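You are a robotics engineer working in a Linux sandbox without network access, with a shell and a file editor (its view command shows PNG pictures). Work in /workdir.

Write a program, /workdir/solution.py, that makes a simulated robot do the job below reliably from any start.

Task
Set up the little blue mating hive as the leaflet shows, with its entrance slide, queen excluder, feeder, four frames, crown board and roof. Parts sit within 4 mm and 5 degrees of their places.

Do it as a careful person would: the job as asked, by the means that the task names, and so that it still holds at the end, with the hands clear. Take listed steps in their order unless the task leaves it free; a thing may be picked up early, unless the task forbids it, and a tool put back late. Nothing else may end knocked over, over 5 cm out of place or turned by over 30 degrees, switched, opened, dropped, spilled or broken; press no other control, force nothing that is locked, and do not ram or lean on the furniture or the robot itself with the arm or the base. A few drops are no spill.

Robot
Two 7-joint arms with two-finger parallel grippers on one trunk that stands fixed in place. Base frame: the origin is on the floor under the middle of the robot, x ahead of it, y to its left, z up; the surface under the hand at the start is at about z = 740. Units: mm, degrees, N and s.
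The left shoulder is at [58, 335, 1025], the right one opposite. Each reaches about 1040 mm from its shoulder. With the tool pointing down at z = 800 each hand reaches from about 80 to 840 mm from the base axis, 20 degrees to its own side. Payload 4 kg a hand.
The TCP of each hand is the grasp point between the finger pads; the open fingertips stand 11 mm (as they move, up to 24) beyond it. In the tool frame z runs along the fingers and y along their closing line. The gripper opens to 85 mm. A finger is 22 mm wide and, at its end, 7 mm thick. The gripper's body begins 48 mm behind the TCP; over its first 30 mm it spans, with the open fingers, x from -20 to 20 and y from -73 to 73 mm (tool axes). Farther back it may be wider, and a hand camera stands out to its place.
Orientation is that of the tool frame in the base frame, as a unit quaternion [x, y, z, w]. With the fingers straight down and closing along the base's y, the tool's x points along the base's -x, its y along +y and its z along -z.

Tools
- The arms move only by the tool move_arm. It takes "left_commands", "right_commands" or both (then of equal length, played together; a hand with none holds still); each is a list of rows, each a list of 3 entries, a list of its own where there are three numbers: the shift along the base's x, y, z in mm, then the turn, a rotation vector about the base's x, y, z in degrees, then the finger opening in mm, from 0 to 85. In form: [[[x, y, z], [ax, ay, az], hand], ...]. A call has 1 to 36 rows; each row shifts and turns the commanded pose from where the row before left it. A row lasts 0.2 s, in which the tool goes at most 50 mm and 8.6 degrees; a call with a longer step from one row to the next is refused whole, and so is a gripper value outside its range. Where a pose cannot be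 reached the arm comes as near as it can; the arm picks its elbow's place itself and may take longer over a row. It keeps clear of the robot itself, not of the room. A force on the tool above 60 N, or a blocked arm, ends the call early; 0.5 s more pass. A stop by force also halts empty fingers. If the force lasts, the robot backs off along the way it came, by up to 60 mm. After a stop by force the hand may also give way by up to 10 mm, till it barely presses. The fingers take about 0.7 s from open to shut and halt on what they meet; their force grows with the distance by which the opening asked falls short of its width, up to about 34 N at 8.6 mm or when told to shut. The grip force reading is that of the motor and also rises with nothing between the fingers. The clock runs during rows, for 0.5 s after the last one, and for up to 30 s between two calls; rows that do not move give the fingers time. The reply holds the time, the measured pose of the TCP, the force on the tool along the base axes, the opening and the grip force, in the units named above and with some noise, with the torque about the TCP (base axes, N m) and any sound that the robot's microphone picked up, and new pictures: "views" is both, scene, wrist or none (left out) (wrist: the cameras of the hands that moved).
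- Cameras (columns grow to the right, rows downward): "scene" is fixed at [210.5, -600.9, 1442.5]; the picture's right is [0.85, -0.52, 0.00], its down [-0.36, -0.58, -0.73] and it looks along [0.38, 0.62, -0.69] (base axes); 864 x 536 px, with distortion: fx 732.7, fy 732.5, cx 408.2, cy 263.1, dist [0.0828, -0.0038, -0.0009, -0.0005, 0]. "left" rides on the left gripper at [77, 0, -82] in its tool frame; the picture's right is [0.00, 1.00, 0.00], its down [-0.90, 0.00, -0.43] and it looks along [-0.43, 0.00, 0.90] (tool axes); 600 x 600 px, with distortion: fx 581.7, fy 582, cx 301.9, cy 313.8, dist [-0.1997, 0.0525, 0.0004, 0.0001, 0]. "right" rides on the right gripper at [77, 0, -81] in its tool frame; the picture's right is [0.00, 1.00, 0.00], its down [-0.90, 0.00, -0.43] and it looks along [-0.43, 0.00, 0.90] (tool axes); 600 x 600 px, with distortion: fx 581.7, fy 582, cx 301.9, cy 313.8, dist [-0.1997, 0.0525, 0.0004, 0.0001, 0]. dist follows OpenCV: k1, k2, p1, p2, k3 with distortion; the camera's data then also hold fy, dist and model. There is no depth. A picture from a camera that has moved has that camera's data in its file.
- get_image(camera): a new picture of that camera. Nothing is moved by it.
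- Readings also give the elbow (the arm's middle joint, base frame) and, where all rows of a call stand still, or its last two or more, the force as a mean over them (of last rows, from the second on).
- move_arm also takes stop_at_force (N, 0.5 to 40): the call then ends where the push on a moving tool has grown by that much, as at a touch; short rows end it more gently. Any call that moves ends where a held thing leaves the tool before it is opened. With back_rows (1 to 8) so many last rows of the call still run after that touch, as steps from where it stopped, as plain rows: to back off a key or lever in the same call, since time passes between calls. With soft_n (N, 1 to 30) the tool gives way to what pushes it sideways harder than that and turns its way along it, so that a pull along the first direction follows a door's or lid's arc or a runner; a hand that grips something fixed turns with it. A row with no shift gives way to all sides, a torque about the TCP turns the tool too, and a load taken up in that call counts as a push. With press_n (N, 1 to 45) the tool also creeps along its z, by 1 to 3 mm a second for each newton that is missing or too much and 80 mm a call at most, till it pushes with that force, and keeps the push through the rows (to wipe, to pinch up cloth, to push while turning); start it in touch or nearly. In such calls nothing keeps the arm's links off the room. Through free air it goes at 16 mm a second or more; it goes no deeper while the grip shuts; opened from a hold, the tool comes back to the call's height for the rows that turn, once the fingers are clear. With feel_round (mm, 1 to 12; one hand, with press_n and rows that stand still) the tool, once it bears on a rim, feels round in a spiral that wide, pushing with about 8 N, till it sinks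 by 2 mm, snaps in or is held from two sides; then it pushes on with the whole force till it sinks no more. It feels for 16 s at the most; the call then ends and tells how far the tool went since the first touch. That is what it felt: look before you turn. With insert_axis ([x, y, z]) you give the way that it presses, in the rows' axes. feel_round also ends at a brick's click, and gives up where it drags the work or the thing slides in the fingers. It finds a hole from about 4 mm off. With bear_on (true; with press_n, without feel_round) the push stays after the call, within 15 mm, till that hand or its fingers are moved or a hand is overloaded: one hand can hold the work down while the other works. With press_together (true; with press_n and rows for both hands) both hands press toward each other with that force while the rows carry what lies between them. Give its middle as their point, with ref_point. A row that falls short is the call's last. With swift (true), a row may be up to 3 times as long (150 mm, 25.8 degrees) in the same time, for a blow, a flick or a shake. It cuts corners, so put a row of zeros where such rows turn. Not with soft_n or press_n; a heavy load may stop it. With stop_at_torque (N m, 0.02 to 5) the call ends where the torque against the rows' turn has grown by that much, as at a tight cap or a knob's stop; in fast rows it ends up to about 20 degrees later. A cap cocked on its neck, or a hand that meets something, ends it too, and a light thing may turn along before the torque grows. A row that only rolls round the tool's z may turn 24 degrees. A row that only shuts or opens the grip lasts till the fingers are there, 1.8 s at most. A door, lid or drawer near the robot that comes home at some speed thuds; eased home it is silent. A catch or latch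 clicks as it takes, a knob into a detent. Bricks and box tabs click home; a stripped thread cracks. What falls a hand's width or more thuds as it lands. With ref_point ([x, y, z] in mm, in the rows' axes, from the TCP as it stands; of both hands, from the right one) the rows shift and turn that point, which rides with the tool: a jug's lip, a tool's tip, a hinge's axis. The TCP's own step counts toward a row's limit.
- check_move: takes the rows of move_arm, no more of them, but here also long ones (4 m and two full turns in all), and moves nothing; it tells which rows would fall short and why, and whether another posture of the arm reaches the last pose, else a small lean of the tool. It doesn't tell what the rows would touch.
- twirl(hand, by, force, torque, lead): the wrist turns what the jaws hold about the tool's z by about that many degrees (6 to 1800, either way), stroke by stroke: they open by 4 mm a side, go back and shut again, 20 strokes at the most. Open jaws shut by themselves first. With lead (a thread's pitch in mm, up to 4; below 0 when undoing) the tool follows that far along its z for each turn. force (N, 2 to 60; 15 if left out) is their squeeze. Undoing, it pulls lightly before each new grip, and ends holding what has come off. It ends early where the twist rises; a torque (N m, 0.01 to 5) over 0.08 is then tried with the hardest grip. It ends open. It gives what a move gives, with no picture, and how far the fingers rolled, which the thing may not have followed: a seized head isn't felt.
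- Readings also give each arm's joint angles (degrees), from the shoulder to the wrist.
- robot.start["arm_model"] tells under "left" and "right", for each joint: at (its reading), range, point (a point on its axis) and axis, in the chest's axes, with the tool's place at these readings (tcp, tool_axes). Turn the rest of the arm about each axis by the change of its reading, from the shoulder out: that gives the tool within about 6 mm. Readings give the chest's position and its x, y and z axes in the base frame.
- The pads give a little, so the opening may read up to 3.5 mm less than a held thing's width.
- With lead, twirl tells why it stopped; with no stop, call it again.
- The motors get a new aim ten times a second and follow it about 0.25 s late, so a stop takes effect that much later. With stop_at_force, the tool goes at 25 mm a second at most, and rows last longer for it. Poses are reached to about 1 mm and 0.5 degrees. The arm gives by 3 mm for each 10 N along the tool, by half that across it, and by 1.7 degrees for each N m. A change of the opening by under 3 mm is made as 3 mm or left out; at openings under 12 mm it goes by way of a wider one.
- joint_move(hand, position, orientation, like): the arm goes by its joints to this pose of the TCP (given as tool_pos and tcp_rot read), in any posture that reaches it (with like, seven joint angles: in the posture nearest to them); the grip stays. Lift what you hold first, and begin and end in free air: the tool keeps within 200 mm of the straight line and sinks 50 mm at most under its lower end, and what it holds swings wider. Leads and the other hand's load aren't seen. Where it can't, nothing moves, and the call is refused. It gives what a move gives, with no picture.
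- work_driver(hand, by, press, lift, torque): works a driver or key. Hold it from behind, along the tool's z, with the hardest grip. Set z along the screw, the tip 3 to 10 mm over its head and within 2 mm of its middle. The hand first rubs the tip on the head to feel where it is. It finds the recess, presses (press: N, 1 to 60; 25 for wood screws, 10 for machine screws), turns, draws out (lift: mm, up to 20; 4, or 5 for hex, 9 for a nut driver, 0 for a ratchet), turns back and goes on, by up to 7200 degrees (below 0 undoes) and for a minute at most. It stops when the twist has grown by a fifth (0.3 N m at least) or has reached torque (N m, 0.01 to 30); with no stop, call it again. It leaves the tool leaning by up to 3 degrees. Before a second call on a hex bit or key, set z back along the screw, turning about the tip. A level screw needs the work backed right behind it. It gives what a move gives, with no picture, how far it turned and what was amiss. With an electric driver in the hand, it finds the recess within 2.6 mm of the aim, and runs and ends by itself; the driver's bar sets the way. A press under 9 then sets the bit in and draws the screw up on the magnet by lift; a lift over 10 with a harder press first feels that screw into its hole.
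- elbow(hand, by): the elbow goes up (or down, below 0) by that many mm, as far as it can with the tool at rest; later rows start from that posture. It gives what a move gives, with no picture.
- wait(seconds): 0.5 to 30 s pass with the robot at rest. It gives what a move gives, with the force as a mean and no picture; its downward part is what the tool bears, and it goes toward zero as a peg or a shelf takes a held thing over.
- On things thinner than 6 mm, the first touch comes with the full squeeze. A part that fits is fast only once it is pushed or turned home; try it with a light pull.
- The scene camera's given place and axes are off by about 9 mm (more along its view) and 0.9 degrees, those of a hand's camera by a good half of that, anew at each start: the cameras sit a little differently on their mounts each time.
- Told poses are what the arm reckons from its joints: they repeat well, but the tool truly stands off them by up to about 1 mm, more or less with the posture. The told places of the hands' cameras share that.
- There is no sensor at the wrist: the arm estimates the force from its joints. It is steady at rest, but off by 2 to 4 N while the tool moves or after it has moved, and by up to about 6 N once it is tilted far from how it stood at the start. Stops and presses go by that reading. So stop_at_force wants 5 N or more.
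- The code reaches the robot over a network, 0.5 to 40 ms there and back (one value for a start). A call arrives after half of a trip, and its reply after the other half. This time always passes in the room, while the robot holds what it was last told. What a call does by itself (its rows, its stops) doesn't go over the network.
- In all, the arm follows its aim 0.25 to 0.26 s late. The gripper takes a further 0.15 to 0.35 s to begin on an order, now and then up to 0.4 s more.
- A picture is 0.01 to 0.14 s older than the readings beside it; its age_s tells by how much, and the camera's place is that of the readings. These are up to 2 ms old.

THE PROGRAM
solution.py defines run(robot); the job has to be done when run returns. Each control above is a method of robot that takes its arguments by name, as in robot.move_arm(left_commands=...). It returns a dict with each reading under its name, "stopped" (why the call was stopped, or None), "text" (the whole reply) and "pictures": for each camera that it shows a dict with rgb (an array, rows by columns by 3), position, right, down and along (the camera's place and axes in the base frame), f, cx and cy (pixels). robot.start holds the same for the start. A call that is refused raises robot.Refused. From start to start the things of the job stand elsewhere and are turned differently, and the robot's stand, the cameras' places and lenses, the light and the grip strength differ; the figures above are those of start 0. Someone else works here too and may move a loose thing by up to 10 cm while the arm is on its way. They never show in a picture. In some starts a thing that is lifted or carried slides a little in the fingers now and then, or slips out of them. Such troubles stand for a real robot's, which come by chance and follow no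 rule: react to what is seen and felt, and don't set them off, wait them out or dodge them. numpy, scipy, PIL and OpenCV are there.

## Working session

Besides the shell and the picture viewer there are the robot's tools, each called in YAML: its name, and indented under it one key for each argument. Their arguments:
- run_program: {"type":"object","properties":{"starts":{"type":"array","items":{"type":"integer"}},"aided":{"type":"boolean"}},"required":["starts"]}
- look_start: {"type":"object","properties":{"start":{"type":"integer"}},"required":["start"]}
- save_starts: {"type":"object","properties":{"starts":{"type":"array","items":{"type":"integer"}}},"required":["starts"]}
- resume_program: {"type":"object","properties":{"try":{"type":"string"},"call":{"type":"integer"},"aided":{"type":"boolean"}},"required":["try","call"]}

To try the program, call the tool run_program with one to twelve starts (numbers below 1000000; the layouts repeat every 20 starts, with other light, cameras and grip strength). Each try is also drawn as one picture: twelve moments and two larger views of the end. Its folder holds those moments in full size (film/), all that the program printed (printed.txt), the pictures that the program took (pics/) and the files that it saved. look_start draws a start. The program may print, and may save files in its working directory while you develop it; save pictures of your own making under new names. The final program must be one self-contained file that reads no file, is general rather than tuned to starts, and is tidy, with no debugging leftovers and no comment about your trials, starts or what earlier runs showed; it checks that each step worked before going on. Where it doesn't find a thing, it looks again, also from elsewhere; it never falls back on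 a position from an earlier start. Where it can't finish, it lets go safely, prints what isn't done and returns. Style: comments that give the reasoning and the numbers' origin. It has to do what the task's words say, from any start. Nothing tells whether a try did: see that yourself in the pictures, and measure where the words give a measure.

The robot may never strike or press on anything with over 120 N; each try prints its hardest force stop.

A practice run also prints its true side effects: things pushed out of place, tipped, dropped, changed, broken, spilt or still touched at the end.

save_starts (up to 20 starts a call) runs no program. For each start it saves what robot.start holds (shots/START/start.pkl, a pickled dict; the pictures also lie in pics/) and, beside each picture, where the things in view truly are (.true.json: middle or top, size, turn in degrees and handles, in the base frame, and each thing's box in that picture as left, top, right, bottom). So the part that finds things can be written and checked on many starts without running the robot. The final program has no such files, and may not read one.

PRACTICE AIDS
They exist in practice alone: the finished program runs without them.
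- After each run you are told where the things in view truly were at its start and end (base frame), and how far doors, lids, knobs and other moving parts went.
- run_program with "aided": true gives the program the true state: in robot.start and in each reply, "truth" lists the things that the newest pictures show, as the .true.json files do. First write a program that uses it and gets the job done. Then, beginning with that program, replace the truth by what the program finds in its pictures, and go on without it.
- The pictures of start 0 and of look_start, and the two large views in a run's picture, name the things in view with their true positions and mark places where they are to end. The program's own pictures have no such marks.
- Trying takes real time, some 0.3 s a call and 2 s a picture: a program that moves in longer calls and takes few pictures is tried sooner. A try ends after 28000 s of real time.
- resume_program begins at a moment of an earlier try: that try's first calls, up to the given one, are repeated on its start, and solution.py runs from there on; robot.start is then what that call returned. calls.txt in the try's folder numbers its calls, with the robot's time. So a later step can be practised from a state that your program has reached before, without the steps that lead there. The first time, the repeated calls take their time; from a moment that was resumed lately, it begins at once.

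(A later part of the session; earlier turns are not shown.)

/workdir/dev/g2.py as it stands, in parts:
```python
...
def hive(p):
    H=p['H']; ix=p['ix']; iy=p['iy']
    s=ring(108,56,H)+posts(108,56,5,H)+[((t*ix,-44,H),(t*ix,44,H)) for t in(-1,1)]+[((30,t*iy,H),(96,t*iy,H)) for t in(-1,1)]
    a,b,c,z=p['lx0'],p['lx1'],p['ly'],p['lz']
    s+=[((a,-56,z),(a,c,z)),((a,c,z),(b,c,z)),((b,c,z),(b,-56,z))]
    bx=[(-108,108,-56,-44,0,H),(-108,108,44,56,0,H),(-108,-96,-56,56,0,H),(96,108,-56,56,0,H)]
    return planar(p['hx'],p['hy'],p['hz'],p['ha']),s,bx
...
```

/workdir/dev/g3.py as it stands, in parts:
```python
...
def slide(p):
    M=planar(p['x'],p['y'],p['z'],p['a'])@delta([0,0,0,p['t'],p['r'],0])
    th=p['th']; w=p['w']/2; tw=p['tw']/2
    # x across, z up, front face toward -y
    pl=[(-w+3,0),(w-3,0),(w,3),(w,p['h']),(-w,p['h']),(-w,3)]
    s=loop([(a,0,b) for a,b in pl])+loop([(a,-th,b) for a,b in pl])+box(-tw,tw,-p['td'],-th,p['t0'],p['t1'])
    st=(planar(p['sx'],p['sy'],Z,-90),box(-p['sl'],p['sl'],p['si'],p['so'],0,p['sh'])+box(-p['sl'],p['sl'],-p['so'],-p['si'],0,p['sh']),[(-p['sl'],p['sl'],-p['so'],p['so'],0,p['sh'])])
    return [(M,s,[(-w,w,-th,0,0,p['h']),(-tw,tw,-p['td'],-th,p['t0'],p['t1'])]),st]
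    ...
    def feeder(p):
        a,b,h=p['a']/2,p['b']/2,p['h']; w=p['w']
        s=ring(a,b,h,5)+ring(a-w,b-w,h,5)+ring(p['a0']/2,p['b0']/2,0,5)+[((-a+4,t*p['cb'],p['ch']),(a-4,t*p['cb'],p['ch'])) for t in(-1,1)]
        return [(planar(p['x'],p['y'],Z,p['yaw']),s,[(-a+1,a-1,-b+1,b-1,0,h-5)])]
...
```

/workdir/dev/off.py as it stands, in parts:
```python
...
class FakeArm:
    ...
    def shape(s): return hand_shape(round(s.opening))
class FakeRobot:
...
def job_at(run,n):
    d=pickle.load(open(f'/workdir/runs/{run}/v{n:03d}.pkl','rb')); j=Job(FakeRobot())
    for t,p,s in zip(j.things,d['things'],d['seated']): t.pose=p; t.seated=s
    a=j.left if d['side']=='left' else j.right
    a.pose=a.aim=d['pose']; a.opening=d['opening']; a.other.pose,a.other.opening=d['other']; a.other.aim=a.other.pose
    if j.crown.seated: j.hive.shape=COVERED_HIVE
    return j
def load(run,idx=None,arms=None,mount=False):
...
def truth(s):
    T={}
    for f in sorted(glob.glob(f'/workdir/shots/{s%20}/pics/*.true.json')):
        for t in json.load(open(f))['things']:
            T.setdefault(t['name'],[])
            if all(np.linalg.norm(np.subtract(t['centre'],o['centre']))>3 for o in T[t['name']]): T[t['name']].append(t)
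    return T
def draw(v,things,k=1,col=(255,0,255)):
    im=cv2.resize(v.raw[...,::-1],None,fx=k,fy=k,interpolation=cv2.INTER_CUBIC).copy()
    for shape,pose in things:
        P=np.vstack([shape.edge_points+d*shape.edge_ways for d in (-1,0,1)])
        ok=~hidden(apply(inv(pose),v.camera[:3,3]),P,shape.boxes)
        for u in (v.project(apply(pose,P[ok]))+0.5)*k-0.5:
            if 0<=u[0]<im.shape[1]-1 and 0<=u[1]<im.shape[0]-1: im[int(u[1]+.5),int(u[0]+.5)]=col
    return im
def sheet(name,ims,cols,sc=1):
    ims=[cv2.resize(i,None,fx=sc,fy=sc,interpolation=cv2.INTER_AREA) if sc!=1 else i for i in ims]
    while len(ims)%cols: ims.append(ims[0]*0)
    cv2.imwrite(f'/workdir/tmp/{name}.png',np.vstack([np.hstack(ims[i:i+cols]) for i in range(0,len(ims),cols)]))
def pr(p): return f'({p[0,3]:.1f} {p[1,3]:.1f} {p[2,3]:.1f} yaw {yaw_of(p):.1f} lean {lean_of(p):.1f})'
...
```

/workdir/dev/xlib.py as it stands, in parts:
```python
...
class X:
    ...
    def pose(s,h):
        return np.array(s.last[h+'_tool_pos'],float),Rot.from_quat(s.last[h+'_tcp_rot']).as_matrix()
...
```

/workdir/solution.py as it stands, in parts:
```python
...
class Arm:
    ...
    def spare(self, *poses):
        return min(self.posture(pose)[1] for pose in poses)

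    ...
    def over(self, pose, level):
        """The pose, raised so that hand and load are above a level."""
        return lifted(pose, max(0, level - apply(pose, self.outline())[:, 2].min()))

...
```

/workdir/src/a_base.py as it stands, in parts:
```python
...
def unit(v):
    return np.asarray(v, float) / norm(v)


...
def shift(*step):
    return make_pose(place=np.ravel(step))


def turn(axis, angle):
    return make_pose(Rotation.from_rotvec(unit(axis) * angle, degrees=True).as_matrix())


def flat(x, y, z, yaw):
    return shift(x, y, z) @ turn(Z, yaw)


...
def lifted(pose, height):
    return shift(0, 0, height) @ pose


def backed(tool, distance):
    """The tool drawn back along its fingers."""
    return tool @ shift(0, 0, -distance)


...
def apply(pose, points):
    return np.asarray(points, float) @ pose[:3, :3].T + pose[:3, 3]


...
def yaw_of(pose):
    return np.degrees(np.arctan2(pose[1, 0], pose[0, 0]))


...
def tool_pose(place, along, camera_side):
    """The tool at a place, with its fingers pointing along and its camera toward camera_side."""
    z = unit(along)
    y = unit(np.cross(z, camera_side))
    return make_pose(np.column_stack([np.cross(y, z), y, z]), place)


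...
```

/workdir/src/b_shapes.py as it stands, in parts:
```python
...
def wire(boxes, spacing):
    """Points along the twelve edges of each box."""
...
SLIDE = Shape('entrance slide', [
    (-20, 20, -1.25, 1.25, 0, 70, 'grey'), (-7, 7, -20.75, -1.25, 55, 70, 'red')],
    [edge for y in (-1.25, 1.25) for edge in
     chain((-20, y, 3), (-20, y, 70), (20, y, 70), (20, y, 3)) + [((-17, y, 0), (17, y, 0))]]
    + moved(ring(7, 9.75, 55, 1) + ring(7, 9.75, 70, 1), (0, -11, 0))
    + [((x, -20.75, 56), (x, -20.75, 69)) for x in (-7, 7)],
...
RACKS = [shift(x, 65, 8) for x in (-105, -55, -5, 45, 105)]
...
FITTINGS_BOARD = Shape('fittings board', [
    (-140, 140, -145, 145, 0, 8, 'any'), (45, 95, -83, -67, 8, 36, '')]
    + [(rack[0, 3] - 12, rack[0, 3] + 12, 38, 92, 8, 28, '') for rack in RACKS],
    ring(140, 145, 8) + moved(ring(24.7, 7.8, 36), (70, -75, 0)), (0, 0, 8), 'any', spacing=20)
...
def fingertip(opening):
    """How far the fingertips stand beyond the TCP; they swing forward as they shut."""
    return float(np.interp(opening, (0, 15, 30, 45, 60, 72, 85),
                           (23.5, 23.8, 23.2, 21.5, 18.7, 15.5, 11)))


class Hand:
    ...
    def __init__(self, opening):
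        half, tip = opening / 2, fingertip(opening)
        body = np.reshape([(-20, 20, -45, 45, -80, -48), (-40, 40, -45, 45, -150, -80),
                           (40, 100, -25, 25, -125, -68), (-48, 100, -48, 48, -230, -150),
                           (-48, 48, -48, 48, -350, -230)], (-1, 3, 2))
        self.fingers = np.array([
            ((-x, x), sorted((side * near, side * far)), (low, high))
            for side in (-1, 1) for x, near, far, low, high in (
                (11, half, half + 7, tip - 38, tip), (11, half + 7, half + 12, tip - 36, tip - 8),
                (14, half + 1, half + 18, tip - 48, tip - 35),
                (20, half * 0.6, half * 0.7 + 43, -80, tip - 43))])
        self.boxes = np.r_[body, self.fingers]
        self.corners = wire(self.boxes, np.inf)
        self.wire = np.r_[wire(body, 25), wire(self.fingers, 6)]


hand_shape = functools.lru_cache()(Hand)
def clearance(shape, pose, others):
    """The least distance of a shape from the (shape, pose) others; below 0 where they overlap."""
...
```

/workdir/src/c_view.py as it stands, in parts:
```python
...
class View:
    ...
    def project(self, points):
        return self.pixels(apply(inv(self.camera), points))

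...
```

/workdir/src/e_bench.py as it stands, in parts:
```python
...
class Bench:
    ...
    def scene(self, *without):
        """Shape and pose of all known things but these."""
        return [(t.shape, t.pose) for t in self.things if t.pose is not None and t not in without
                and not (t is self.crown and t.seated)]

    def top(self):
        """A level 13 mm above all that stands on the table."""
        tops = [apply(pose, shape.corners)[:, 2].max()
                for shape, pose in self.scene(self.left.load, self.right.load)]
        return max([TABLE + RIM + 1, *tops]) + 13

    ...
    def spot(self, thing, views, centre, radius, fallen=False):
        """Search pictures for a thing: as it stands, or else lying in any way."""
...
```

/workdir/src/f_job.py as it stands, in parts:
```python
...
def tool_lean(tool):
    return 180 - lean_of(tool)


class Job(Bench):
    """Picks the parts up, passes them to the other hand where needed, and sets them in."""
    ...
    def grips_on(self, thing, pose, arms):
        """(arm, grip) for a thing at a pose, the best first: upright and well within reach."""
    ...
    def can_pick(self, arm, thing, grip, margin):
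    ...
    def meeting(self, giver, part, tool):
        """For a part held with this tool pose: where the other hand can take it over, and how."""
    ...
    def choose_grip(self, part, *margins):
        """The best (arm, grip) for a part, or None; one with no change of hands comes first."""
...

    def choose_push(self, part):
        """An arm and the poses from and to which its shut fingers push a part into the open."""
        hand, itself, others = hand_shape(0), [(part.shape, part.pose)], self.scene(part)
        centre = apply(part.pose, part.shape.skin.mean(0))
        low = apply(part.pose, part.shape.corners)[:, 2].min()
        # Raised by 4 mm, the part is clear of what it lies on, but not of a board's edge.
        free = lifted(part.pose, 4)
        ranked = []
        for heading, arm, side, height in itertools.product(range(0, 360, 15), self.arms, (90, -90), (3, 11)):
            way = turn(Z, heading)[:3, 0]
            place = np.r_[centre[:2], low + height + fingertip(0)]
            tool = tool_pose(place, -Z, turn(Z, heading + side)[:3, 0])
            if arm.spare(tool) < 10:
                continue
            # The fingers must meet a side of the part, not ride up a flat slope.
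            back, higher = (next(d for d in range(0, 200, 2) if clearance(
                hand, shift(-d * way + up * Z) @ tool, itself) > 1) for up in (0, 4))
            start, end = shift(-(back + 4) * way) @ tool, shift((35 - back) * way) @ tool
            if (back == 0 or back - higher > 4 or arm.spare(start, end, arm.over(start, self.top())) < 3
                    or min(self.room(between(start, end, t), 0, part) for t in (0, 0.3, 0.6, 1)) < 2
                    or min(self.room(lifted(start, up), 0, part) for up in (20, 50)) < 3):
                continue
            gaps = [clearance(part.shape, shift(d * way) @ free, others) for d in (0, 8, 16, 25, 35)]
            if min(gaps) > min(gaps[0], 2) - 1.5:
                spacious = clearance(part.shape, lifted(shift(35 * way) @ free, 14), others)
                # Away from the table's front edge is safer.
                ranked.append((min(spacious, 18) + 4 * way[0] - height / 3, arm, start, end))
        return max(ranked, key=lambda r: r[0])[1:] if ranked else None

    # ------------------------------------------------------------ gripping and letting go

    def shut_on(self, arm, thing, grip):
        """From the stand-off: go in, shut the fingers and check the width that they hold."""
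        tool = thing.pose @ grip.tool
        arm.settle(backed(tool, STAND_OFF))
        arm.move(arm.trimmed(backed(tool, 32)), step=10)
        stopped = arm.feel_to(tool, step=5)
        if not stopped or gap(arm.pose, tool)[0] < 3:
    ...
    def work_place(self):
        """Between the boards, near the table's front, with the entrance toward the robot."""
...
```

View /workdir/start0/pics/000_scene.png

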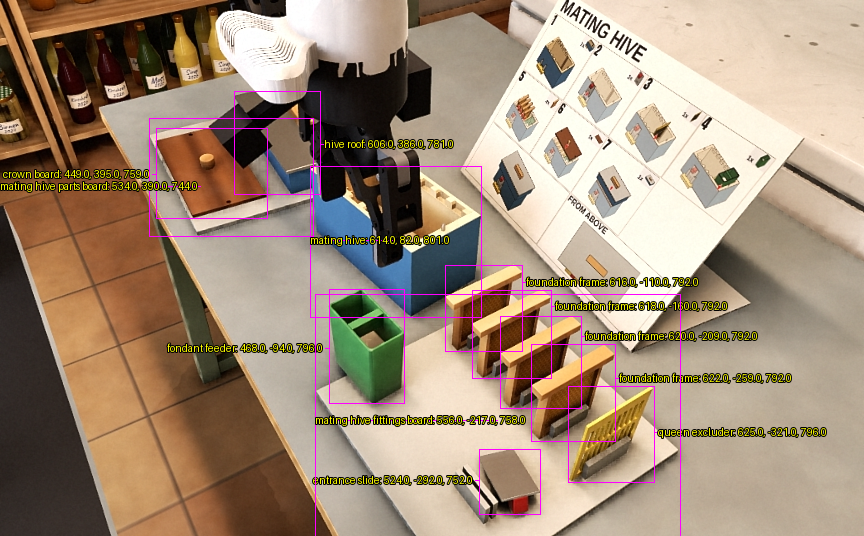

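```bash
cd /workdir && ls runs/010_start0 | head -50; cat runs/010_start0/printed.txt | tail -50; cd dev; cat > t10.py <<'E'
from off import *
vs,_=load('010_start0',idx=range(8,23),mount=True)
ims=[]
for v in vs:
    if v is None: continue
    print(v.number,v.where)
j=job_at('010_start0',22)
for t in j.things: print(t.name, pr(t.pose))
for n in (12,13,14):
    v=vs[n]; ims.append(draw(v,[(SLIDE,j.slide.pose),(FITTINGS_BOARD,j.fittings_board.pose)],1))
sheet('a',ims,3)
E
python3 t10.py
```

```text
calls.txt
film
film.png
moves.txt
pics
printed.txt
solution.py
v000.pkl
v001.pkl
v002.pkl
v003.pkl
v004.pkl
v005.pkl
v006.pkl
v007.pkl
v008.pkl
v009.pkl
v010.pkl
v011.pkl
v012.pkl
v013.pkl
v014.pkl
v015.pkl
v016.pkl
v017.pkl
v018.pkl
v019.pkl
v020.pkl
v021.pkl
v022.pkl
v023.pkl
v024.pkl
v025.pkl
v026.pkl
v027.pkl
v028.pkl
v029.pkl
v030.pkl
v031.pkl
v032.pkl
v033.pkl
v034.pkl
v035.pkl
v036.pkl
v037.pkl
v038.pkl
v039.pkl
v040.pkl
v041.pkl
v042.pkl
[5 14s]     OK  hive (605.3 78.0 737.7 y97.8 l0.2) 0.93/0.94  v0 spot
[11 32s]     OK  hive (603.4 80.5 739.7 y98.1 l0.1) 0.97/0.80 moved [ 2.7  1.5 -0.3] [-0.  -0.1  0.2] v3 g
[11 32s] calibrated right [-2.7 -0.5 -3.4] [-0.1  0.  -0.2] 3.9cpu
[18 52s]     OK  hive (602.8 81.5 740.0 y98.0 l0.1) 0.97/0.89 moved [1.1 0.5 0. ] [-0.  -0.  -0.1] v6 g
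[18 52s] calibrated left [1.1 4.  8.3] [ 0.   0.6 -0. ] 4.0cpu
[21 64s]     OK  fittings board (555.9 -217.4 738.0 y-87.6 l0.1) 0.88/0.99  v7 spot
[29 81s]     OK  frame (616.5 -109.3 747.6 y-87.6 l0.3) 0.88/0.93 moved [-0.5  0.   1.6] [ 0.2  0.3 -0. ] v10 survey
[29 81s]     OK  frame (618.5 -159.5 747.3 y-87.6 l0.1) 0.88/0.98 moved [-0.2 -0.   1.4] [-0.   0.1 -0. ] v10 survey
[29 81s]     OK  frame (621.0 -210.0 747.3 y-87.7 l0.3) 0.93/0.99 moved [0.3 0.4 1.4] [ 0.3 -0.2 -0.1] v10 survey
[29 81s]     OK  frame (622.9 -259.9 747.4 y-87.8 l0.2) 0.92/0.99 moved [0.3 0.1 1.5] [ 0.1 -0.2 -0.2] v10 survey
[29 81s]     OK  queen excluder (625.3 -319.2 747.6 y-87.6 l1.6) 0.97/0.53 moved [-0.4  0.1  1.7] [0.3 1.6 0. ] v10 survey
[29 81s]     OK  feeder (468.9 -93.6 747.6 y5.5 l0.2) 0.93/0.75  v10 spot
[29 81s]     OK  entrance slide (535.0 -254.5 749.7 y-17.5 l76.4) 0.83/0.93  v10 spot
[33 113s]     OK  roof (606.1 385.7 745.8 y86.6 l0.2) 0.99/0.80  v12 spot
[33 113s]     OK  crown board (449.6 395.2 747.9 y86.7 l0.2) 0.98/1.00  v12 spot
[33 113s]     OK  parts board (534.0 390.2 738.7 y-93.3 l0.1) 0.80/0.96  v12 spot
[33 113s] carrying left grip[15] w12 at [  0.   50.  105.7] z[0.0, 0.0, -1.0] to (470.0 106.4 740.0 y-90.0 l0.0) at 760.0 n38 0.2cpu
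[35 140s]     OK  hive (601.8 79.1 738.4 y97.9 l1.4) 0.88/0.98 moved [-2.2  1.2 -1.6] [ 0.7  1.2 -0.1] v13 pick
[43 150s] shut_on hive opening 12.0 F[-2.  -0.8  3.7] 0.0cpu
[56 182s]     OK  hive (467.2 107.0 740.2 y-89.8 l0.0) 0.97/0.68 moved [-0.2 -0.7  0.2] [0.  0.  0.1] v16 confirm
Trying again: no grip was found for the entrance slide
[62 205s]     OK  entrance slide (534.1 -257.4 749.4 y-16.7 l71.3) 0.91/0.88 moved [ 0. -1.  3.] [-5.1 -0.2  3.6] v19 find
[68 223s]     OK  entrance slide (534.1 -257.9 749.2 y-16.1 l69.5) 0.80/0.74 moved [ 0.1 -0.3  0.3] [-1.8  0.4  0.8] v22 confirm
Trying again: no grip was found for the entrance slide
[74 246s]     OK  entrance slide (534.2 -257.5 748.8 y-16.4 l71.3) 0.90/0.73 moved [ 0.  -0.2 -0.5] [ 1.8 -0.3  0. ] v25 find
[80 264s]     OK  entrance slide (534.2 -257.9 748.8 y-16.5 l69.3) 0.90/0.69 moved [ 0.1 -0.1  0.4] [-2.   0.  -0.3] v28 confirm
Trying again: no grip was found for the entrance slide
[86 287s]     OK  entrance slide (534.0 -257.8 748.3 y-16.1 l69.4) 0.91/0.85 moved [-0.2 -0.5 -0.2] [ 0.1 -0.1  1.3] v31 find
[95 307s]     OK  entrance slide (534.0 -257.8 749.3 y-16.2 l69.4) 0.88/0.83 moved [-0.   1.   0.3] [ 0.   0.1 -0.6] v34 confirm
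Trying again: no grip was found for the entrance slide
[101 329s]     OK  entrance slide (534.0 -257.6 748.7 y-16.1 l69.9) 0.94/0.85 moved [-0.  -0.6 -0.4] [ 0.5 -0.1  0.5] v37 find
[107 348s]     OK  entrance slide (534.0 -257.9 749.3 y-16.5 l69.4) 0.86/0.69 moved [0.  0.5 0.5] [-0.6 -0.1 -0.8] v40 confirm
Trying again: no grip was found for the entrance slide
[115 372s]     OK  entrance slide (534.0 -257.5 748.7 y-16.3 l69.7) 0.93/0.81 moved [-0.1 -0.4 -0.6] [0.3 0.  0.3] v43 find
[121 390s]     OK  entrance slide (533.8 -257.6 748.8 y-16.4 l70.1) 0.89/0.74 moved [-0.1 -0.   0.2] [ 0.4  0.2 -0.6] v46 confirm
Trying again: no grip was found for the entrance slide
[127 413s]     OK  entrance slide (534.1 -257.4 748.8 y-16.4 l69.8) 0.93/0.74 moved [ 0.2  0.2 -0.2] [-0.3 -0.2  0.6] v49 find
[136 433s]     OK  entrance slide (534.0 -257.9 749.1 y-16.1 l69.4) 0.88/0.71 moved [0.1 0.1 0.5] [-0.4  0.2  0.2] v52 confirm
Trying again: no grip was found for the entrance slide
[142 455s]     OK  entrance slide (534.3 -257.7 749.1 y-16.4 l69.3) 0.92/0.81 moved [ 0.2  0.1 -0.3] [-0.1 -0.2 -0.2] v55 find
[148 474s]     OK  entrance slide (534.1 -257.7 748.6 y-16.5 l69.4) 0.90/0.74 moved [-0.2 -0.5 -0.1] [ 0.1  0.1 -0.6] v58 confirm
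Trying again: no grip was found for the entrance slide
Stopped: the entrance slide could not be put in its place. Not in place: entrance slide, queen excluder, feeder, frame, frame, frame, frame, crown board, roof
8 ['<module>', 'run', 'survey', 'look', 'view']
9 ['<module>', 'run', 'survey', 'look', 'view']
10 ['<module>', 'run', 'survey', 'look', 'view']
11 ['<module>', 'run', 'survey', 'look', 'view']
12 ['<module>', 'run', 'survey', 'look', 'view']
13 ['run', 'attempt', 'turn_hive', 'pick', 'view']
14 ['attempt', 'turn_hive', 'confirm', 'look', 'view']
15 ['attempt', 'turn_hive', 'confirm', 'look', 'view']
16 ['attempt', 'turn_hive', 'confirm', 'look', 'view']
17 ['attempt', 'recover', 'find', 'look', 'view']
18 ['attempt', 'recover', 'find', 'look', 'view']
19 ['attempt', 'recover', 'find', 'look', 'view']
20 ['recover', 'find', 'confirm', 'look', 'view']
21 ['recover', 'find', 'confirm', 'look', 'view']
22 ['recover', 'find', 'confirm', 'look', 'view']
hive (467.2 107.0 740.0 yaw -89.8 lean 0.0)
fittings board (555.9 -217.4 738.0 yaw -87.6 lean 0.1)
parts board (534.0 390.2 738.7 yaw -93.3 lean 0.1)
entrance slide (534.1 -257.4 749.4 yaw -16.7 lean 71.3)
queen excluder (625.3 -319.2 747.6 yaw -87.6 lean 1.6)
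feeder (468.9 -93.6 747.6 yaw 5.5 lean 0.2)
frame (616.5 -109.3 747.6 yaw -87.6 lean 0.3)
frame (618.5 -159.5 747.3 yaw -87.6 lean 0.1)
frame (621.0 -210.0 747.3 yaw -87.7 lean 0.3)
frame (622.9 -259.9 747.4 yaw -87.8 lean 0.2)
crown board (449.6 395.2 747.9 yaw 86.7 lean 0.2)
roof (606.1 385.7 745.8 yaw 86.6 lean 0.2)
```

```bash
cd /workdir/dev; cat > t10.py <<'E'
from off import *
vs,_=load('010_start0',idx=range(17,23),mount=True)
j=job_at('010_start0',23)
ims=[draw(vs[n],[(SLIDE,j.slide.pose),(FITTINGS_BOARD,j.fittings_board.pose)],1) for n in (20,21,22)]
sheet('a',ims,3)
E
python3 t10.py
```

```text
(no output)
```

View /workdir/tmp/a.png

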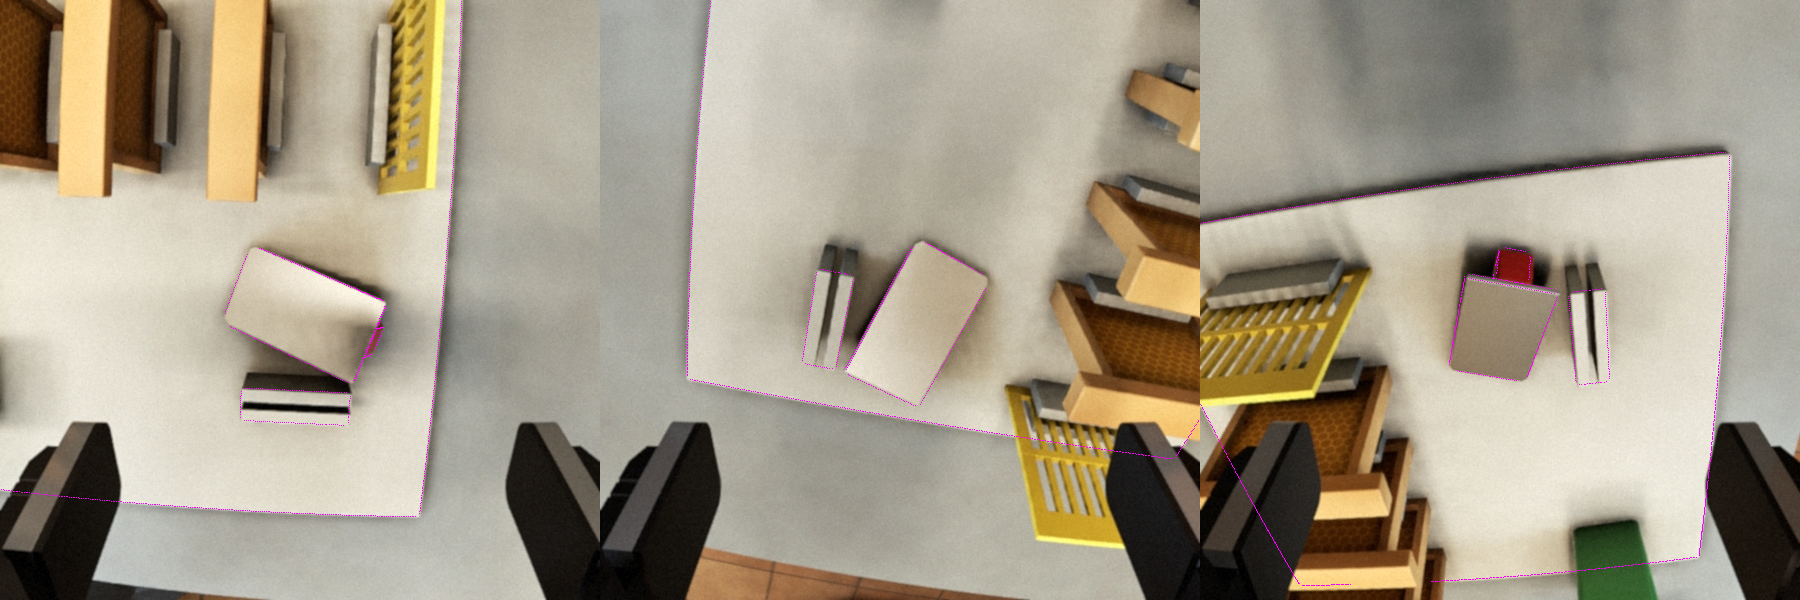

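```bash
cd /workdir && python3 - <<'E'
import re
s=open('src/f_job.py').read()
a=s.index("    def choose_push"); b=s.index("    # ------------------------------------------------------------ gripping and letting go")
s=s[:a]+'''    def choose_push(self, part):
        """An arm and the poses from and to which its shut fingers push a part into the open."""
        hand, itself, others = hand_shape(0), [(part.shape, part.pose)], self.scene(part)
        centre = apply(part.pose, part.shape.skin.mean(0))
        low = apply(part.pose, part.shape.corners)[:, 2].min()
        grips = [grip for _, grip in itertools.islice(self.grips_on(part, part.pose, self.arms), 4)]
        # Raised by 4 mm, the part is clear of what it lies on, but not of a board's edge.
        free = lifted(part.pose, 4)
        least = min(clearance(part.shape, free, others), 2) - 1.5
        ranked = []
        for heading, arm, side, height in itertools.product(range(0, 360, 15), self.arms, (90, -90), (3, 11)):
            way = turn(Z, heading)[:3, 0]
            tool = tool_pose(np.r_[centre[:2], low + height + fingertip(0)], -Z, turn(Z, heading + side)[:3, 0])
            if arm.spare(tool) < 10:
                continue
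            # The fingers must meet a side of the part, not ride up a flat slope.
            back, higher = (next(d for d in range(0, 200, 2) if clearance(
                hand, shift(-d * way + up * Z) @ tool, itself) > 1) for up in (0, 4))
            start = shift(-(back + 4) * way) @ tool
            if (back == 0 or back - higher > 4 or arm.spare(arm.over(start, self.top())) < 3
                    or min(self.room(lifted(start, up), 0, part) for up in (0, 20, 50)) < 2):
                continue
            for length in range(10, 100, 10):
                step, end = shift(length * way), shift((length + 4) * way) @ start
                if (clearance(part.shape, step @ free, others) < least or self.room(end, 0, part) < 2
                        or arm.spare(end) < 3):
                    break
                room = max([self.room(lifted(step @ part.pose @ grip.tool, 10), grip.opening, part)
                            for grip in grips], default=0)
                # A short push does least harm, and one away from the table's front edge.
                ranked.append((min(room, 10) - length / 20 + 2 * way[0] - height / 8, arm, start, end))
        return max(ranked, key=lambda r: r[0])[1:] if ranked else None

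'''+s[b:]
open('src/f_job.py','w').write(s)
E
cd dev; cat > t9.py <<'E'
from off import *
j=job_at('010_start0',22); p=j.slide
t=time.time(); r=j.choose_push(p); print(time.time()-t, r[0].side, r[1][:3,3], r[2][:3,3])
w=(r[2]-r[1])[:3,3]; p.pose=shift(w-4*unit(w))@p.pose
t=time.time(); c=j.choose_grip(p,4,1.5); print(time.time()-t, c and (c[0].side,c[1]))
E
python3 t9.py
```

```text
3.0154647827148438 right [ 497.1 -249.8  773.7] [ 509.1 -270.6  773.7]
10.296967506408691 None
```

```bash
cd /workdir/dev; cat >> t9.py <<'E'
ch=list(j.grips_on(p,p.pose,j.arms)); print(len(ch))
for arm,g in ch[:30]:
    tool=p.pose@g.tool; p.grip=g
    ok=j.can_pick(arm,p,g,1.5)
    print(arm.side,g.width,g.tool[:3,3],g.tool[:3,2].round(2).tolist(),round(tool_lean(tool)),ok,np.array([j.room(backed(tool,b),g.opening,p) for b in (0,6,20,50)]),round(j.room(tool,round(g.width),p),1), ok and j.meeting(arm,p,g.tool) is not None)
E
python3 t9.py
```

```text
3.0282111167907715 right [ 497.1 -249.8  773.7] [ 509.1 -270.6  773.7]
10.344752311706543 None
360
right 40 [ 0.  12.9 34.3] [0.0, -0.98, -0.17] 9 False [-9.8 -8.4 -6.3  0.7] -8.7 False
right 40 [ 0.  12.9 34.3] [0.0, -0.98, -0.17] 9 False [-9.9 -8.4 -6.3  0.7] -9.9 False
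right 40 [ 0.  13.1 32. ] [0.0, -1.0, 0.0] 19 False [-3.4 -3.4 -3.4 -1.9] -3.4 False
right 40 [ 0.  13.1 32. ] [0.0, -1.0, 0.0] 19 False [-22.2 -19.4  -7.4  -1.9] -22.2 False
right 40 [ 0.  12.3 36.5] [0.0, -0.94, -0.34] 2 False [-13.4 -13.5 -13.5  -0.3] -9.3 False
right 40 [ 0.  12.3 36.5] [0.0, -0.94, -0.34] 2 False [-13.4 -13.5 -13.5  -0.3] -9.3 False
right 40 [ 0.  12.9 24.3] [0.0, -0.98, -0.17] 9 False [-1.4 -1.4 -1.1  2. ] -2.0 False
right 40 [ 0.  12.9 24.3] [0.0, -0.98, -0.17] 9 False [-12.9  -7.5  -1.1   2. ] -12.9 False
right 40 [ 0.  13.1 22. ] [0.0, -1.0, 0.0] 19 False [-11.4 -12.4 -12.2  -4.7] -11.4 False
right 40 [ 0.  13.1 22. ] [0.0, -1.0, 0.0] 19 False [-22.2 -19.4 -12.2  -4.7] -22.2 False
right 40 [ 0.  13.1 44. ] [0.0, -1.0, 0.0] 19 False [-11.4  -9.9  -6.    4. ] -8.8 False
right 40 [ 0.  13.1 44. ] [0.0, -1.0, 0.0] 19 False [-19.1 -17.5  -7.4   4. ] -19.1 False
right 40 [ 0.  12.9 46.3] [0.0, -0.98, -0.17] 9 False [-13.5 -13.5 -13.5   2.8] -9.3 False
right 40 [ 0.  12.9 46.3] [0.0, -0.98, -0.17] 9 False [-13.5 -13.5 -13.5   2.8] -9.3 False
right 40 [ 0.  15.8 34.8] [0.0, -0.98, -0.17] 9 False [-9.1 -8.4 -6.3  3.6] -8.7 False
right 40 [ 0.  15.8 34.8] [0.0, -0.98, -0.17] 9 False [-9.1 -8.4 -6.3  3.6] -8.7 False
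right 40 [ 0.  16.1 32. ] [0.0, -1.0, 0.0] 19 False [-3.4 -3.4 -3.4  0.2] -3.4 False
right 40 [ 0.  16.1 32. ] [0.0, -1.0, 0.0] 19 False [-22.2 -16.9  -4.4   0.2] -22.2 False
right 40 [ 0.  12.3 26.5] [0.0, -0.94, -0.34] 2 False [-8.6 -9.6 -9.6 -3.7] -8.6 False
right 40 [ 0.  12.3 26.5] [0.0, -0.94, -0.34] 2 False [-8.6 -9.6 -9.6 -3.7] -8.6 False
right 40 [ 0.  12.3 48.5] [0.0, -0.94, -0.34] 2 False [-12.5 -12.5 -12.5   3.7] -9.3 False
right 40 [ 0.  12.3 48.5] [0.0, -0.94, -0.34] 2 False [-12.5 -12.5 -12.5   3.7] -9.3 False
right 40 [ 0.  15.1 37.5] [0.0, -0.94, -0.34] 2 False [-13.5 -13.5 -13.5   2.6] -9.3 False
right 40 [ 0.  15.1 37.5] [0.0, -0.94, -0.34] 2 False [-13.5 -13.5 -13.5   2.6] -9.3 False
right 40 [ 0.  12.9 29.7] [0.0, -0.98, 0.17] 29 False [-12.2 -15.5 -16.1  -7.7] -12.2 False
right 40 [ 0.  12.9 29.7] [0.0, -0.98, 0.17] 29 False [-20.5 -20.5 -17.2  -7.7] -20.5 False
right 40 [ 0.  15.8 24.8] [0.0, -0.98, -0.17] 9 False [-1.3 -1.2 -1.4  2.8] -1.3 False
right 40 [ 0.  15.8 24.8] [0.0, -0.98, -0.17] 9 False [-10.2  -4.5  -1.4   2.8] -10.2 False
right 40 [ 0.  16.1 22. ] [0.0, -1.0, 0.0] 19 False [-11.7 -13.4 -12.2  -4.7] -11.7 False
right 40 [ 0.  16.1 22. ] [0.0, -1.0, 0.0] 19 False [-22.2 -16.9 -12.2  -4.7] -22.2 False
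```

```bash
cd /workdir/dev; cat > t11.py <<'E'
from off import *
for s in range(20):
    T=truth(s); b=T['mating hive fittings board'][0]; t=T['entrance slide'][0] if 'entrance slide' in T else None
    B=flat(*b['centre'][:2],740,b['turn'] if 'turn' in b else 0)
    if s==0: print(b,t)
    print(s, t and {k:v for k,v in t.items() if k not in('name','box')})
E
python3 t11.py
```

```text
{'name': 'mating hive fittings board', 'centre': [556.0, -217.0, 758.0], 'size': [280.0, 290.0, 36.0], 'yaw': -88.0, 'tilt': 0, 'foot_top_z': [740.0, 776.0]} {'name': 'entrance slide', 'centre': [524.0, -292.0, 752.0], 'size': [40.0, 22.0, 70.0], 'yaw': -16.0, 'tilt': 70, 'foot_top_z': [729.0, 774.0]}
0 {'centre': [524.0, -292.0, 752.0], 'size': [40.0, 22.0, 70.0], 'yaw': -16.0, 'tilt': 70, 'foot_top_z': [729.0, 774.0]}
1 {'centre': [431.0, -289.0, 747.0], 'size': [40.0, 22.0, 70.0], 'yaw': -79.0, 'tilt': 78, 'foot_top_z': [729.0, 765.0]}
2 {'centre': [402.0, -334.0, 761.0], 'size': [40.0, 22.0, 70.0], 'yaw': -56.0, 'tilt': 90, 'foot_top_z': [738.0, 783.0]}
3 {'centre': [446.0, -264.0, 752.0], 'size': [40.0, 22.0, 70.0], 'yaw': 32.0, 'tilt': 70, 'foot_top_z': [729.0, 774.0]}
4 {'centre': [494.0, -433.0, 752.0], 'size': [40.0, 22.0, 70.0], 'yaw': -92.0, 'tilt': 70, 'foot_top_z': [729.0, 774.0]}
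5 {'centre': [420.0, -326.0, 752.0], 'size': [40.0, 22.0, 70.0], 'yaw': -46.0, 'tilt': 70, 'foot_top_z': [729.0, 774.0]}
6 {'centre': [467.0, -341.0, 752.0], 'size': [40.0, 22.0, 70.0], 'yaw': -70.0, 'tilt': 70, 'foot_top_z': [729.0, 774.0]}
7 {'centre': [441.0, -312.0, 761.0], 'size': [40.0, 22.0, 70.0], 'yaw': -26.0, 'tilt': 90, 'foot_top_z': [738.0, 783.0]}
8 {'centre': [487.0, -305.0, 752.0], 'size': [40.0, 22.0, 70.0], 'yaw': 94.0, 'tilt': 70, 'foot_top_z': [729.0, 774.0]}
9 {'centre': [513.0, -395.0, 752.0], 'size': [40.0, 22.0, 70.0], 'yaw': 67.0, 'tilt': 70, 'foot_top_z': [729.0, 774.0]}
10 {'centre': [624.0, -463.0, 749.0], 'size': [40.0, 22.0, 70.0], 'yaw': -166.0, 'tilt': 62, 'foot_top_z': [723.0, 775.0]}
11 {'centre': [482.0, -255.0, 752.0], 'size': [40.0, 22.0, 70.0], 'yaw': -38.0, 'tilt': 70, 'foot_top_z': [729.0, 774.0]}
12 {'centre': [430.0, -302.0, 752.0], 'size': [40.0, 22.0, 70.0], 'yaw': 47.0, 'tilt': 70, 'foot_top_z': [729.0, 774.0]}
13 {'centre': [496.0, -300.0, 752.0], 'size': [40.0, 22.0, 70.0], 'yaw': -48.0, 'tilt': 70, 'foot_top_z': [729.0, 774.0]}
14 {'centre': [547.0, -323.0, 752.0], 'size': [40.0, 22.0, 70.0], 'yaw': 49.0, 'tilt': 70, 'foot_top_z': [729.0, 774.0]}
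15 {'centre': [354.0, -214.0, 752.0], 'size': [40.0, 22.0, 70.0], 'yaw': -123.0, 'tilt': 70, 'foot_top_z': [729.0, 774.0]}
16 {'centre': [415.0, -384.0, 750.0], 'size': [40.0, 22.0, 70.0], 'yaw': 169.0, 'tilt': 63, 'foot_top_z': [722.0, 777.0]}
17 {'centre': [350.0, -275.0, 769.0], 'size': [40.0, 22.0, 70.0], 'yaw': -45.0, 'tilt': 41, 'foot_top_z': [735.0, 803.0]}
18 {'centre': [451.0, -443.0, 749.0], 'size': [40.0, 22.0, 70.0], 'yaw': 149.0, 'tilt': 62, 'foot_top_z': [723.0, 775.0]}
19 {'centre': [513.0, -219.0, 752.0], 'size': [40.0, 22.0, 70.0], 'yaw': 23.0, 'tilt': 70, 'foot_top_z': [729.0, 774.0]}
```

```bash
cd /workdir && python3 - <<'E'
s=open('src/b_shapes.py').read()
a=s.index("        self.fingers = np.array(["); b=s.index("        self.boxes = np.r_[body, self.fingers]")
s=s[:a]+'''        # The outer link runs from behind the pad to a knuckle that stands out even when shut.
        knuckle = np.interp(opening, (0, 85), (-58, -80))
        link = np.linspace((half + 31, tip - 45), (63 + opening / 8, knuckle), 4)
        pieces = [(11, half, half + 7, tip - 38, tip), (11, half + 7, half + 12, tip - 36, tip - 8),
                  (14, half + 1, half + 18, tip - 48, tip - 35), (20, half * 0.6, half + 12, -80, tip - 43),
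                  (14, half, link[-1, 0], knuckle - 16, knuckle)]
        pieces += [(14, half, max(a[0], b[0]), b[1], a[1]) for a, b in zip(link, link[1:])]
        self.fingers = np.array([((-x, x), sorted((side * near, side * far)), (low, high))
                                 for side in (-1, 1) for x, near, far, low, high in pieces])
'''+s[b:]
open('src/b_shapes.py','w').write(s)
E
cat >> dev/off.py <<'E'
def job_truth(s):
    T=truth(s); j=Job(FakeRobot(s%20))
    def P(t,mid): return shift(t['centre'])@turn(Z,t['yaw'])@turn(X,t['tilt'])@shift(-np.array(mid))
    def F(t,z): return flat(*t['centre'][:2],z,t['yaw'])
    g=lambda n:T[n][0] if n in T else None
    j.hive.pose=F(g('mating hive'),740)@shift(0,11,0)
    j.fittings_board.pose=F(g('mating hive fittings board'),740)
    pb=g('mating hive parts board'); j.parts_board.pose=F(pb,740) if pb else j.fittings_board.pose@shift(-600,0,0)
    for t,r in zip([*j.frames,j.excluder],RACKS): t.pose=j.fittings_board.pose@r
    j.feeder.pose=F(g('fondant feeder'),748)
    if g('crown board'): j.crown.pose=F(g('crown board'),748)
    if g('hive roof'): j.roof.pose=F(g('hive roof'),748)
    j.slide.pose=P(g('entrance slide'),(0,-9.75,35))
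    if s in (2,7,17):
        fs=sorted(glob.glob(f'/workdir/runs/009_start{s}/v[0-9]*.pkl'))
        j.slide.pose=pickle.load(open('/workdir/tmp/slides.pkl','rb'))[s]
    return j
E
cd dev; cat > t12.py <<'E'
from off import *
M=pickle.load(open('../tmp/mounts9.pkl','rb')); print(type(M), list(M)[:3] if isinstance(M,dict) else '')
vs,arms=load('010_start0',idx=[18,20],mount=True)
ims=[]
for n in (18,20):
    v=vs[n]; H=hand_shape(85); im=v.raw[...,::-1].copy()
    for u in v.project(apply(v.hands[0][1],wire(H.fingers,1))):
        if 0<=u[0]<599 and 0<=u[1]<599: im[int(u[1]),int(u[0])]=(0,255,0)
    ims.append(im)
sheet('a',ims,2)
E
python3 t12.py; cat t7.py; ls ../runs/009_start2
```

```text
<class 'dict'> [0, 1, 2]
from off import *
from collections import defaultdict
M=pickle.load(open('../tmp/mounts9.pkl','rb'))
S=defaultdict(lambda: defaultdict(list)); ims=[]
def edge_id(shape):
    ids=np.zeros(len(shape.edge_points),int)
    for i in range(1,len(ids)):
        d=shape.edge_points[i]-shape.edge_points[i-1]
        ids[i]=ids[i-1]+(not(np.allclose(shape.edge_ways[i],shape.edge_ways[i-1]) and norm(np.cross(d,shape.edge_ways[i]))<1e-6 and norm(d)<4))
    return ids
for s in (0,1,2,7,8,10,13,16,17):
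    V,A=load(f'009_start{s}'); T=truth(s)
    for k in A: A[k].mount_error=M[s][k]
    W=[]
    for name,shape,z,vs in (('mating hive',HIVE,TABLE,V[3:9]),('mating hive fittings board',FITTINGS_BOARD,TABLE,V[0:3]),('mating hive parts board',PARTS_BOARD,TABLE,V[14:16]),('foundation frame',FRAME,BOARD,V[0:3]),('fondant feeder',FEEDER,BOARD,V[0:4]),('queen excluder',EXCLUDER,BOARD,V[0:3]),('crown board',CROWN,BOARD,V[14:16]),('hive roof',ROOF,BOARD,V[14:16])):
        for t in T[name]: W.append([shape,flat(*t['centre'][:2],z,t['yaw'])@shift(0,11*(shape is HIVE),0),vs])
    o=[]
    for w in W:
        shape,p,vs=w; bl=[(a.boxes,b) for a,b,_ in W if b is not p]
        p=refine(shape,vs,p,(3,3,2,1,1,1),bl,(4,3,2)); q=support(shape,vs,p,bl); o.append(f'{shape.name[:6]} {q[0]:.2f}/{q[1]:.2f}')
        ids=edge_id(shape)
        for v in vs:
            P,_,_,wt,off=match_edges(v,shape,p,bl,4)
            for a,b,c in zip(P,wt,off):
                i=ids[np.argmin(norm(shape.edge_points-a,axis=1))]; S[shape.name][i].append((b>0 and abs(c)<1.7,b))
        if shape is FEEDER and s in (0,7,10,13): 
            for v in vs[:3]:
                c=v.project(apply(p,shape.middle)).astype(int).clip(100,500)*2; ims.append(draw(v,[(shape,p)],2)[c[1]-200:c[1]+200,c[0]-200:c[0]+200])
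    print(s,' '.join(o))
for shape in (HIVE,FRAME,FEEDER,EXCLUDER,ROOF,FITTINGS_BOARD):
    ids=edge_id(shape); print(shape.name)
    for i,l in sorted(S[shape.name].items()):
        l=np.array(l,float)
        if l[:,0].mean()<0.85: print('   ',shape.edge_points[ids==i][0],shape.edge_points[ids==i][-1],len(l),l.mean(0).round(2).tolist())
sheet('a',ims,4)
calls.txt
film
film.png
pics
printed.txt
solution.py
v000.pkl
v001.pkl
v002.pkl
v003.pkl
v004.pkl
v005.pkl
v006.pkl
v007.pkl
v008.pkl
v009.pkl
v010.pkl
v011.pkl
v012.pkl
v013.pkl
v014.pkl
v015.pkl
v016.pkl
v017.pkl
v018.pkl
```

```bash
cd /workdir/dev; cat > t12.py <<'E'
from off import *
M=pickle.load(open('../tmp/mounts9.pkl','rb')); out={}
for s in (2,7,17):
    V,A=load(f'009_start{s}',idx=range(3)); T=truth(s)
    for k in A: A[k].mount_error=M[s][k]
    j=job_truth(s+20); j.slide.pose=None; c=np.array(T['entrance slide'][0]['centre'])
    ok=j.spot(j.slide,V[:3],c,40) or j.spot(j.slide,V[:3],c,40,fallen=True)
    print(s,ok,pr(j.slide.pose),apply(j.slide.pose,SLIDE.middle),c); out[s]=j.slide.pose
pickle.dump(out,open('../tmp/slides.pkl','wb'))
E
python3 t12.py
cat > t13.py <<'E'
from off import *
import sys
for s in map(int,sys.argv[1:]):
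    j=job_truth(s); j.hive.pose=j.work_place(); p=j.slide
    rel=inv(j.fittings_board.pose)@p.pose
    t=time.time(); c=j.choose_grip(p,4,1.5)
    print(s,'rel',apply(rel,SLIDE.middle),round(yaw_of(rel)),'hive',pr(j.hive.pose),c and (c[0].side,c[1].width,c[1].tool[:3,3],round(tool_lean(p.pose@c[1].tool))),f'{time.time()-t:.0f}s',flush=True)
E
python3 t13.py 0 1 2 3 4 5 6 7 8 9 > ../tmp/o1.txt & python3 t13.py 10 11 12 13 14 15 16 17 18 19 > ../tmp/o2.txt; wait; cat ../tmp/o1.txt ../tmp/o2.txt
```

```text
2 True (424.9 -306.4 766.0 yaw -56.0 lean 90.0) [ 400.5 -332.9  760.8] [ 402. -334.  761.]
7 True (448.2 -276.4 767.6 yaw -27.3 lean 90.6) [ 440.3 -311.5  762.2] [ 441. -312.  761.]
17 True (372.0 -253.4 748.6 yaw -45.1 lean 40.7) [ 350.6 -274.8  768.7] [ 350. -275.  769.]
0 rel [ 73.8 -34.6  12. ] 72 hive (470.0 106.5 740.0 yaw -90.0 lean 0.0) None 6s
1 rel [ 102.6 -128.7    7. ] 9 hive (470.0 99.5 740.0 yaw -90.0 lean 0.0) ('right', 40, array([ 0. , 19.1, 32. ]), 12) 3s
2 rel [ 19.4 -87.2  20.8] 35 hive (470.0 -25.0 740.0 yaw -90.0 lean 0.0) ('right', 2.5, array([23.6,  0. , 24. ]), 32) 1s
3 rel [ -2.  -43.2  12. ] 126 hive (470.0 15.5 740.0 yaw -90.0 lean 0.0) ('right', 40, array([ 0. , 12.3, 36.5]), 0) 1s
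4 rel [132.2 -52.6  12. ] -4 hive (470.0 -2.0 740.0 yaw -90.0 lean 0.0) ('right', 40, array([ 0. , 12.9, 34.3]), 10) 1s
5 rel [ 11. -25.  12.] 44 hive (500.0 3.5 740.0 yaw -90.0 lean 0.0) ('right', 40, array([ 0. , 10. , 52.4]), 20) 2s
6 rel [ 26. -28.  12.] 20 hive (470.0 -16.5 740.0 yaw -90.0 lean 0.0) ('right', 40, array([ 0. , 12.3, 36.5]), 0) 0s
7 rel [  40.5 -100.8   22.2] 59 hive (470.0 13.5 740.0 yaw -90.0 lean 0.0) ('right', 2.5, array([23.6,  0. , 12. ]), 31) 2s
8 rel [120.8 -83.8  12. ] -171 hive (492.0 82.5 740.0 yaw -90.0 lean 0.0) ('right', 40, array([ 0. , 15.1, 27.5]), 0) 0s
9 rel [ 22.4 -34.4  12. ] 156 hive (470.0 -39.5 740.0 yaw -90.0 lean 0.0) None 3s
10 rel [143.9 -35.    9. ] -78 hive (558.0 -20.5 740.0 yaw -90.0 lean 0.0) ('right', 40, array([ 0. , 12.3, 48.5]), 8) 2s
11 rel [-10. -13.  12.] 52 hive (470.0 10.0 740.0 yaw -90.0 lean 0.0) None 20s
12 rel [109.2 -99.6  12. ] 141 hive (470.0 109.0 740.0 yaw -90.0 lean 0.0) None 2s
13 rel [ 84.2 -28.2  12. ] 46 hive (470.0 76.0 740.0 yaw -90.0 lean 0.0) ('right', 40, array([ 0. , 11.3, 38.5]), 10) 1s
14 rel [ 12.4 -39.6  12. ] 141 hive (498.0 8.0 740.0 yaw -90.0 lean 0.0) ('right', 40, array([ 0. , 12.3, 36.5]), 0) 1s
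15 rel [-10.6 -93.8  12. ] -34 hive (470.0 47.0 740.0 yaw -90.0 lean 0.0) ('right', 40, array([ 0. , 12.9, 34.3]), 10) 1s
16 rel [119. -30.  10.] -101 hive (470.0 10.0 740.0 yaw -90.0 lean 0.0) ('right', 40, array([ 0. , 13.1, 44. ]), 27) 2s
17 rel [ 54.7 -63.4  28.7] 44 hive (470.0 85.0 740.0 yaw -90.0 lean 0.0) ('right', 40, array([ 0. , 10. , 40.4]), 9) 1s
18 rel [144.3 -31.5   9. ] -116 hive (470.0 -4.0 740.0 yaw -90.0 lean 0.0) ('right', 40, array([ 0. , 19.1, 32. ]), 28) 1s
19 rel [ -1.6 -94.   12. ] 112 hive (498.0 108.5 740.0 yaw -90.0 lean 0.0) ('right', 40, array([ 0. , 12.3, 36.5]), 0) 1s
```

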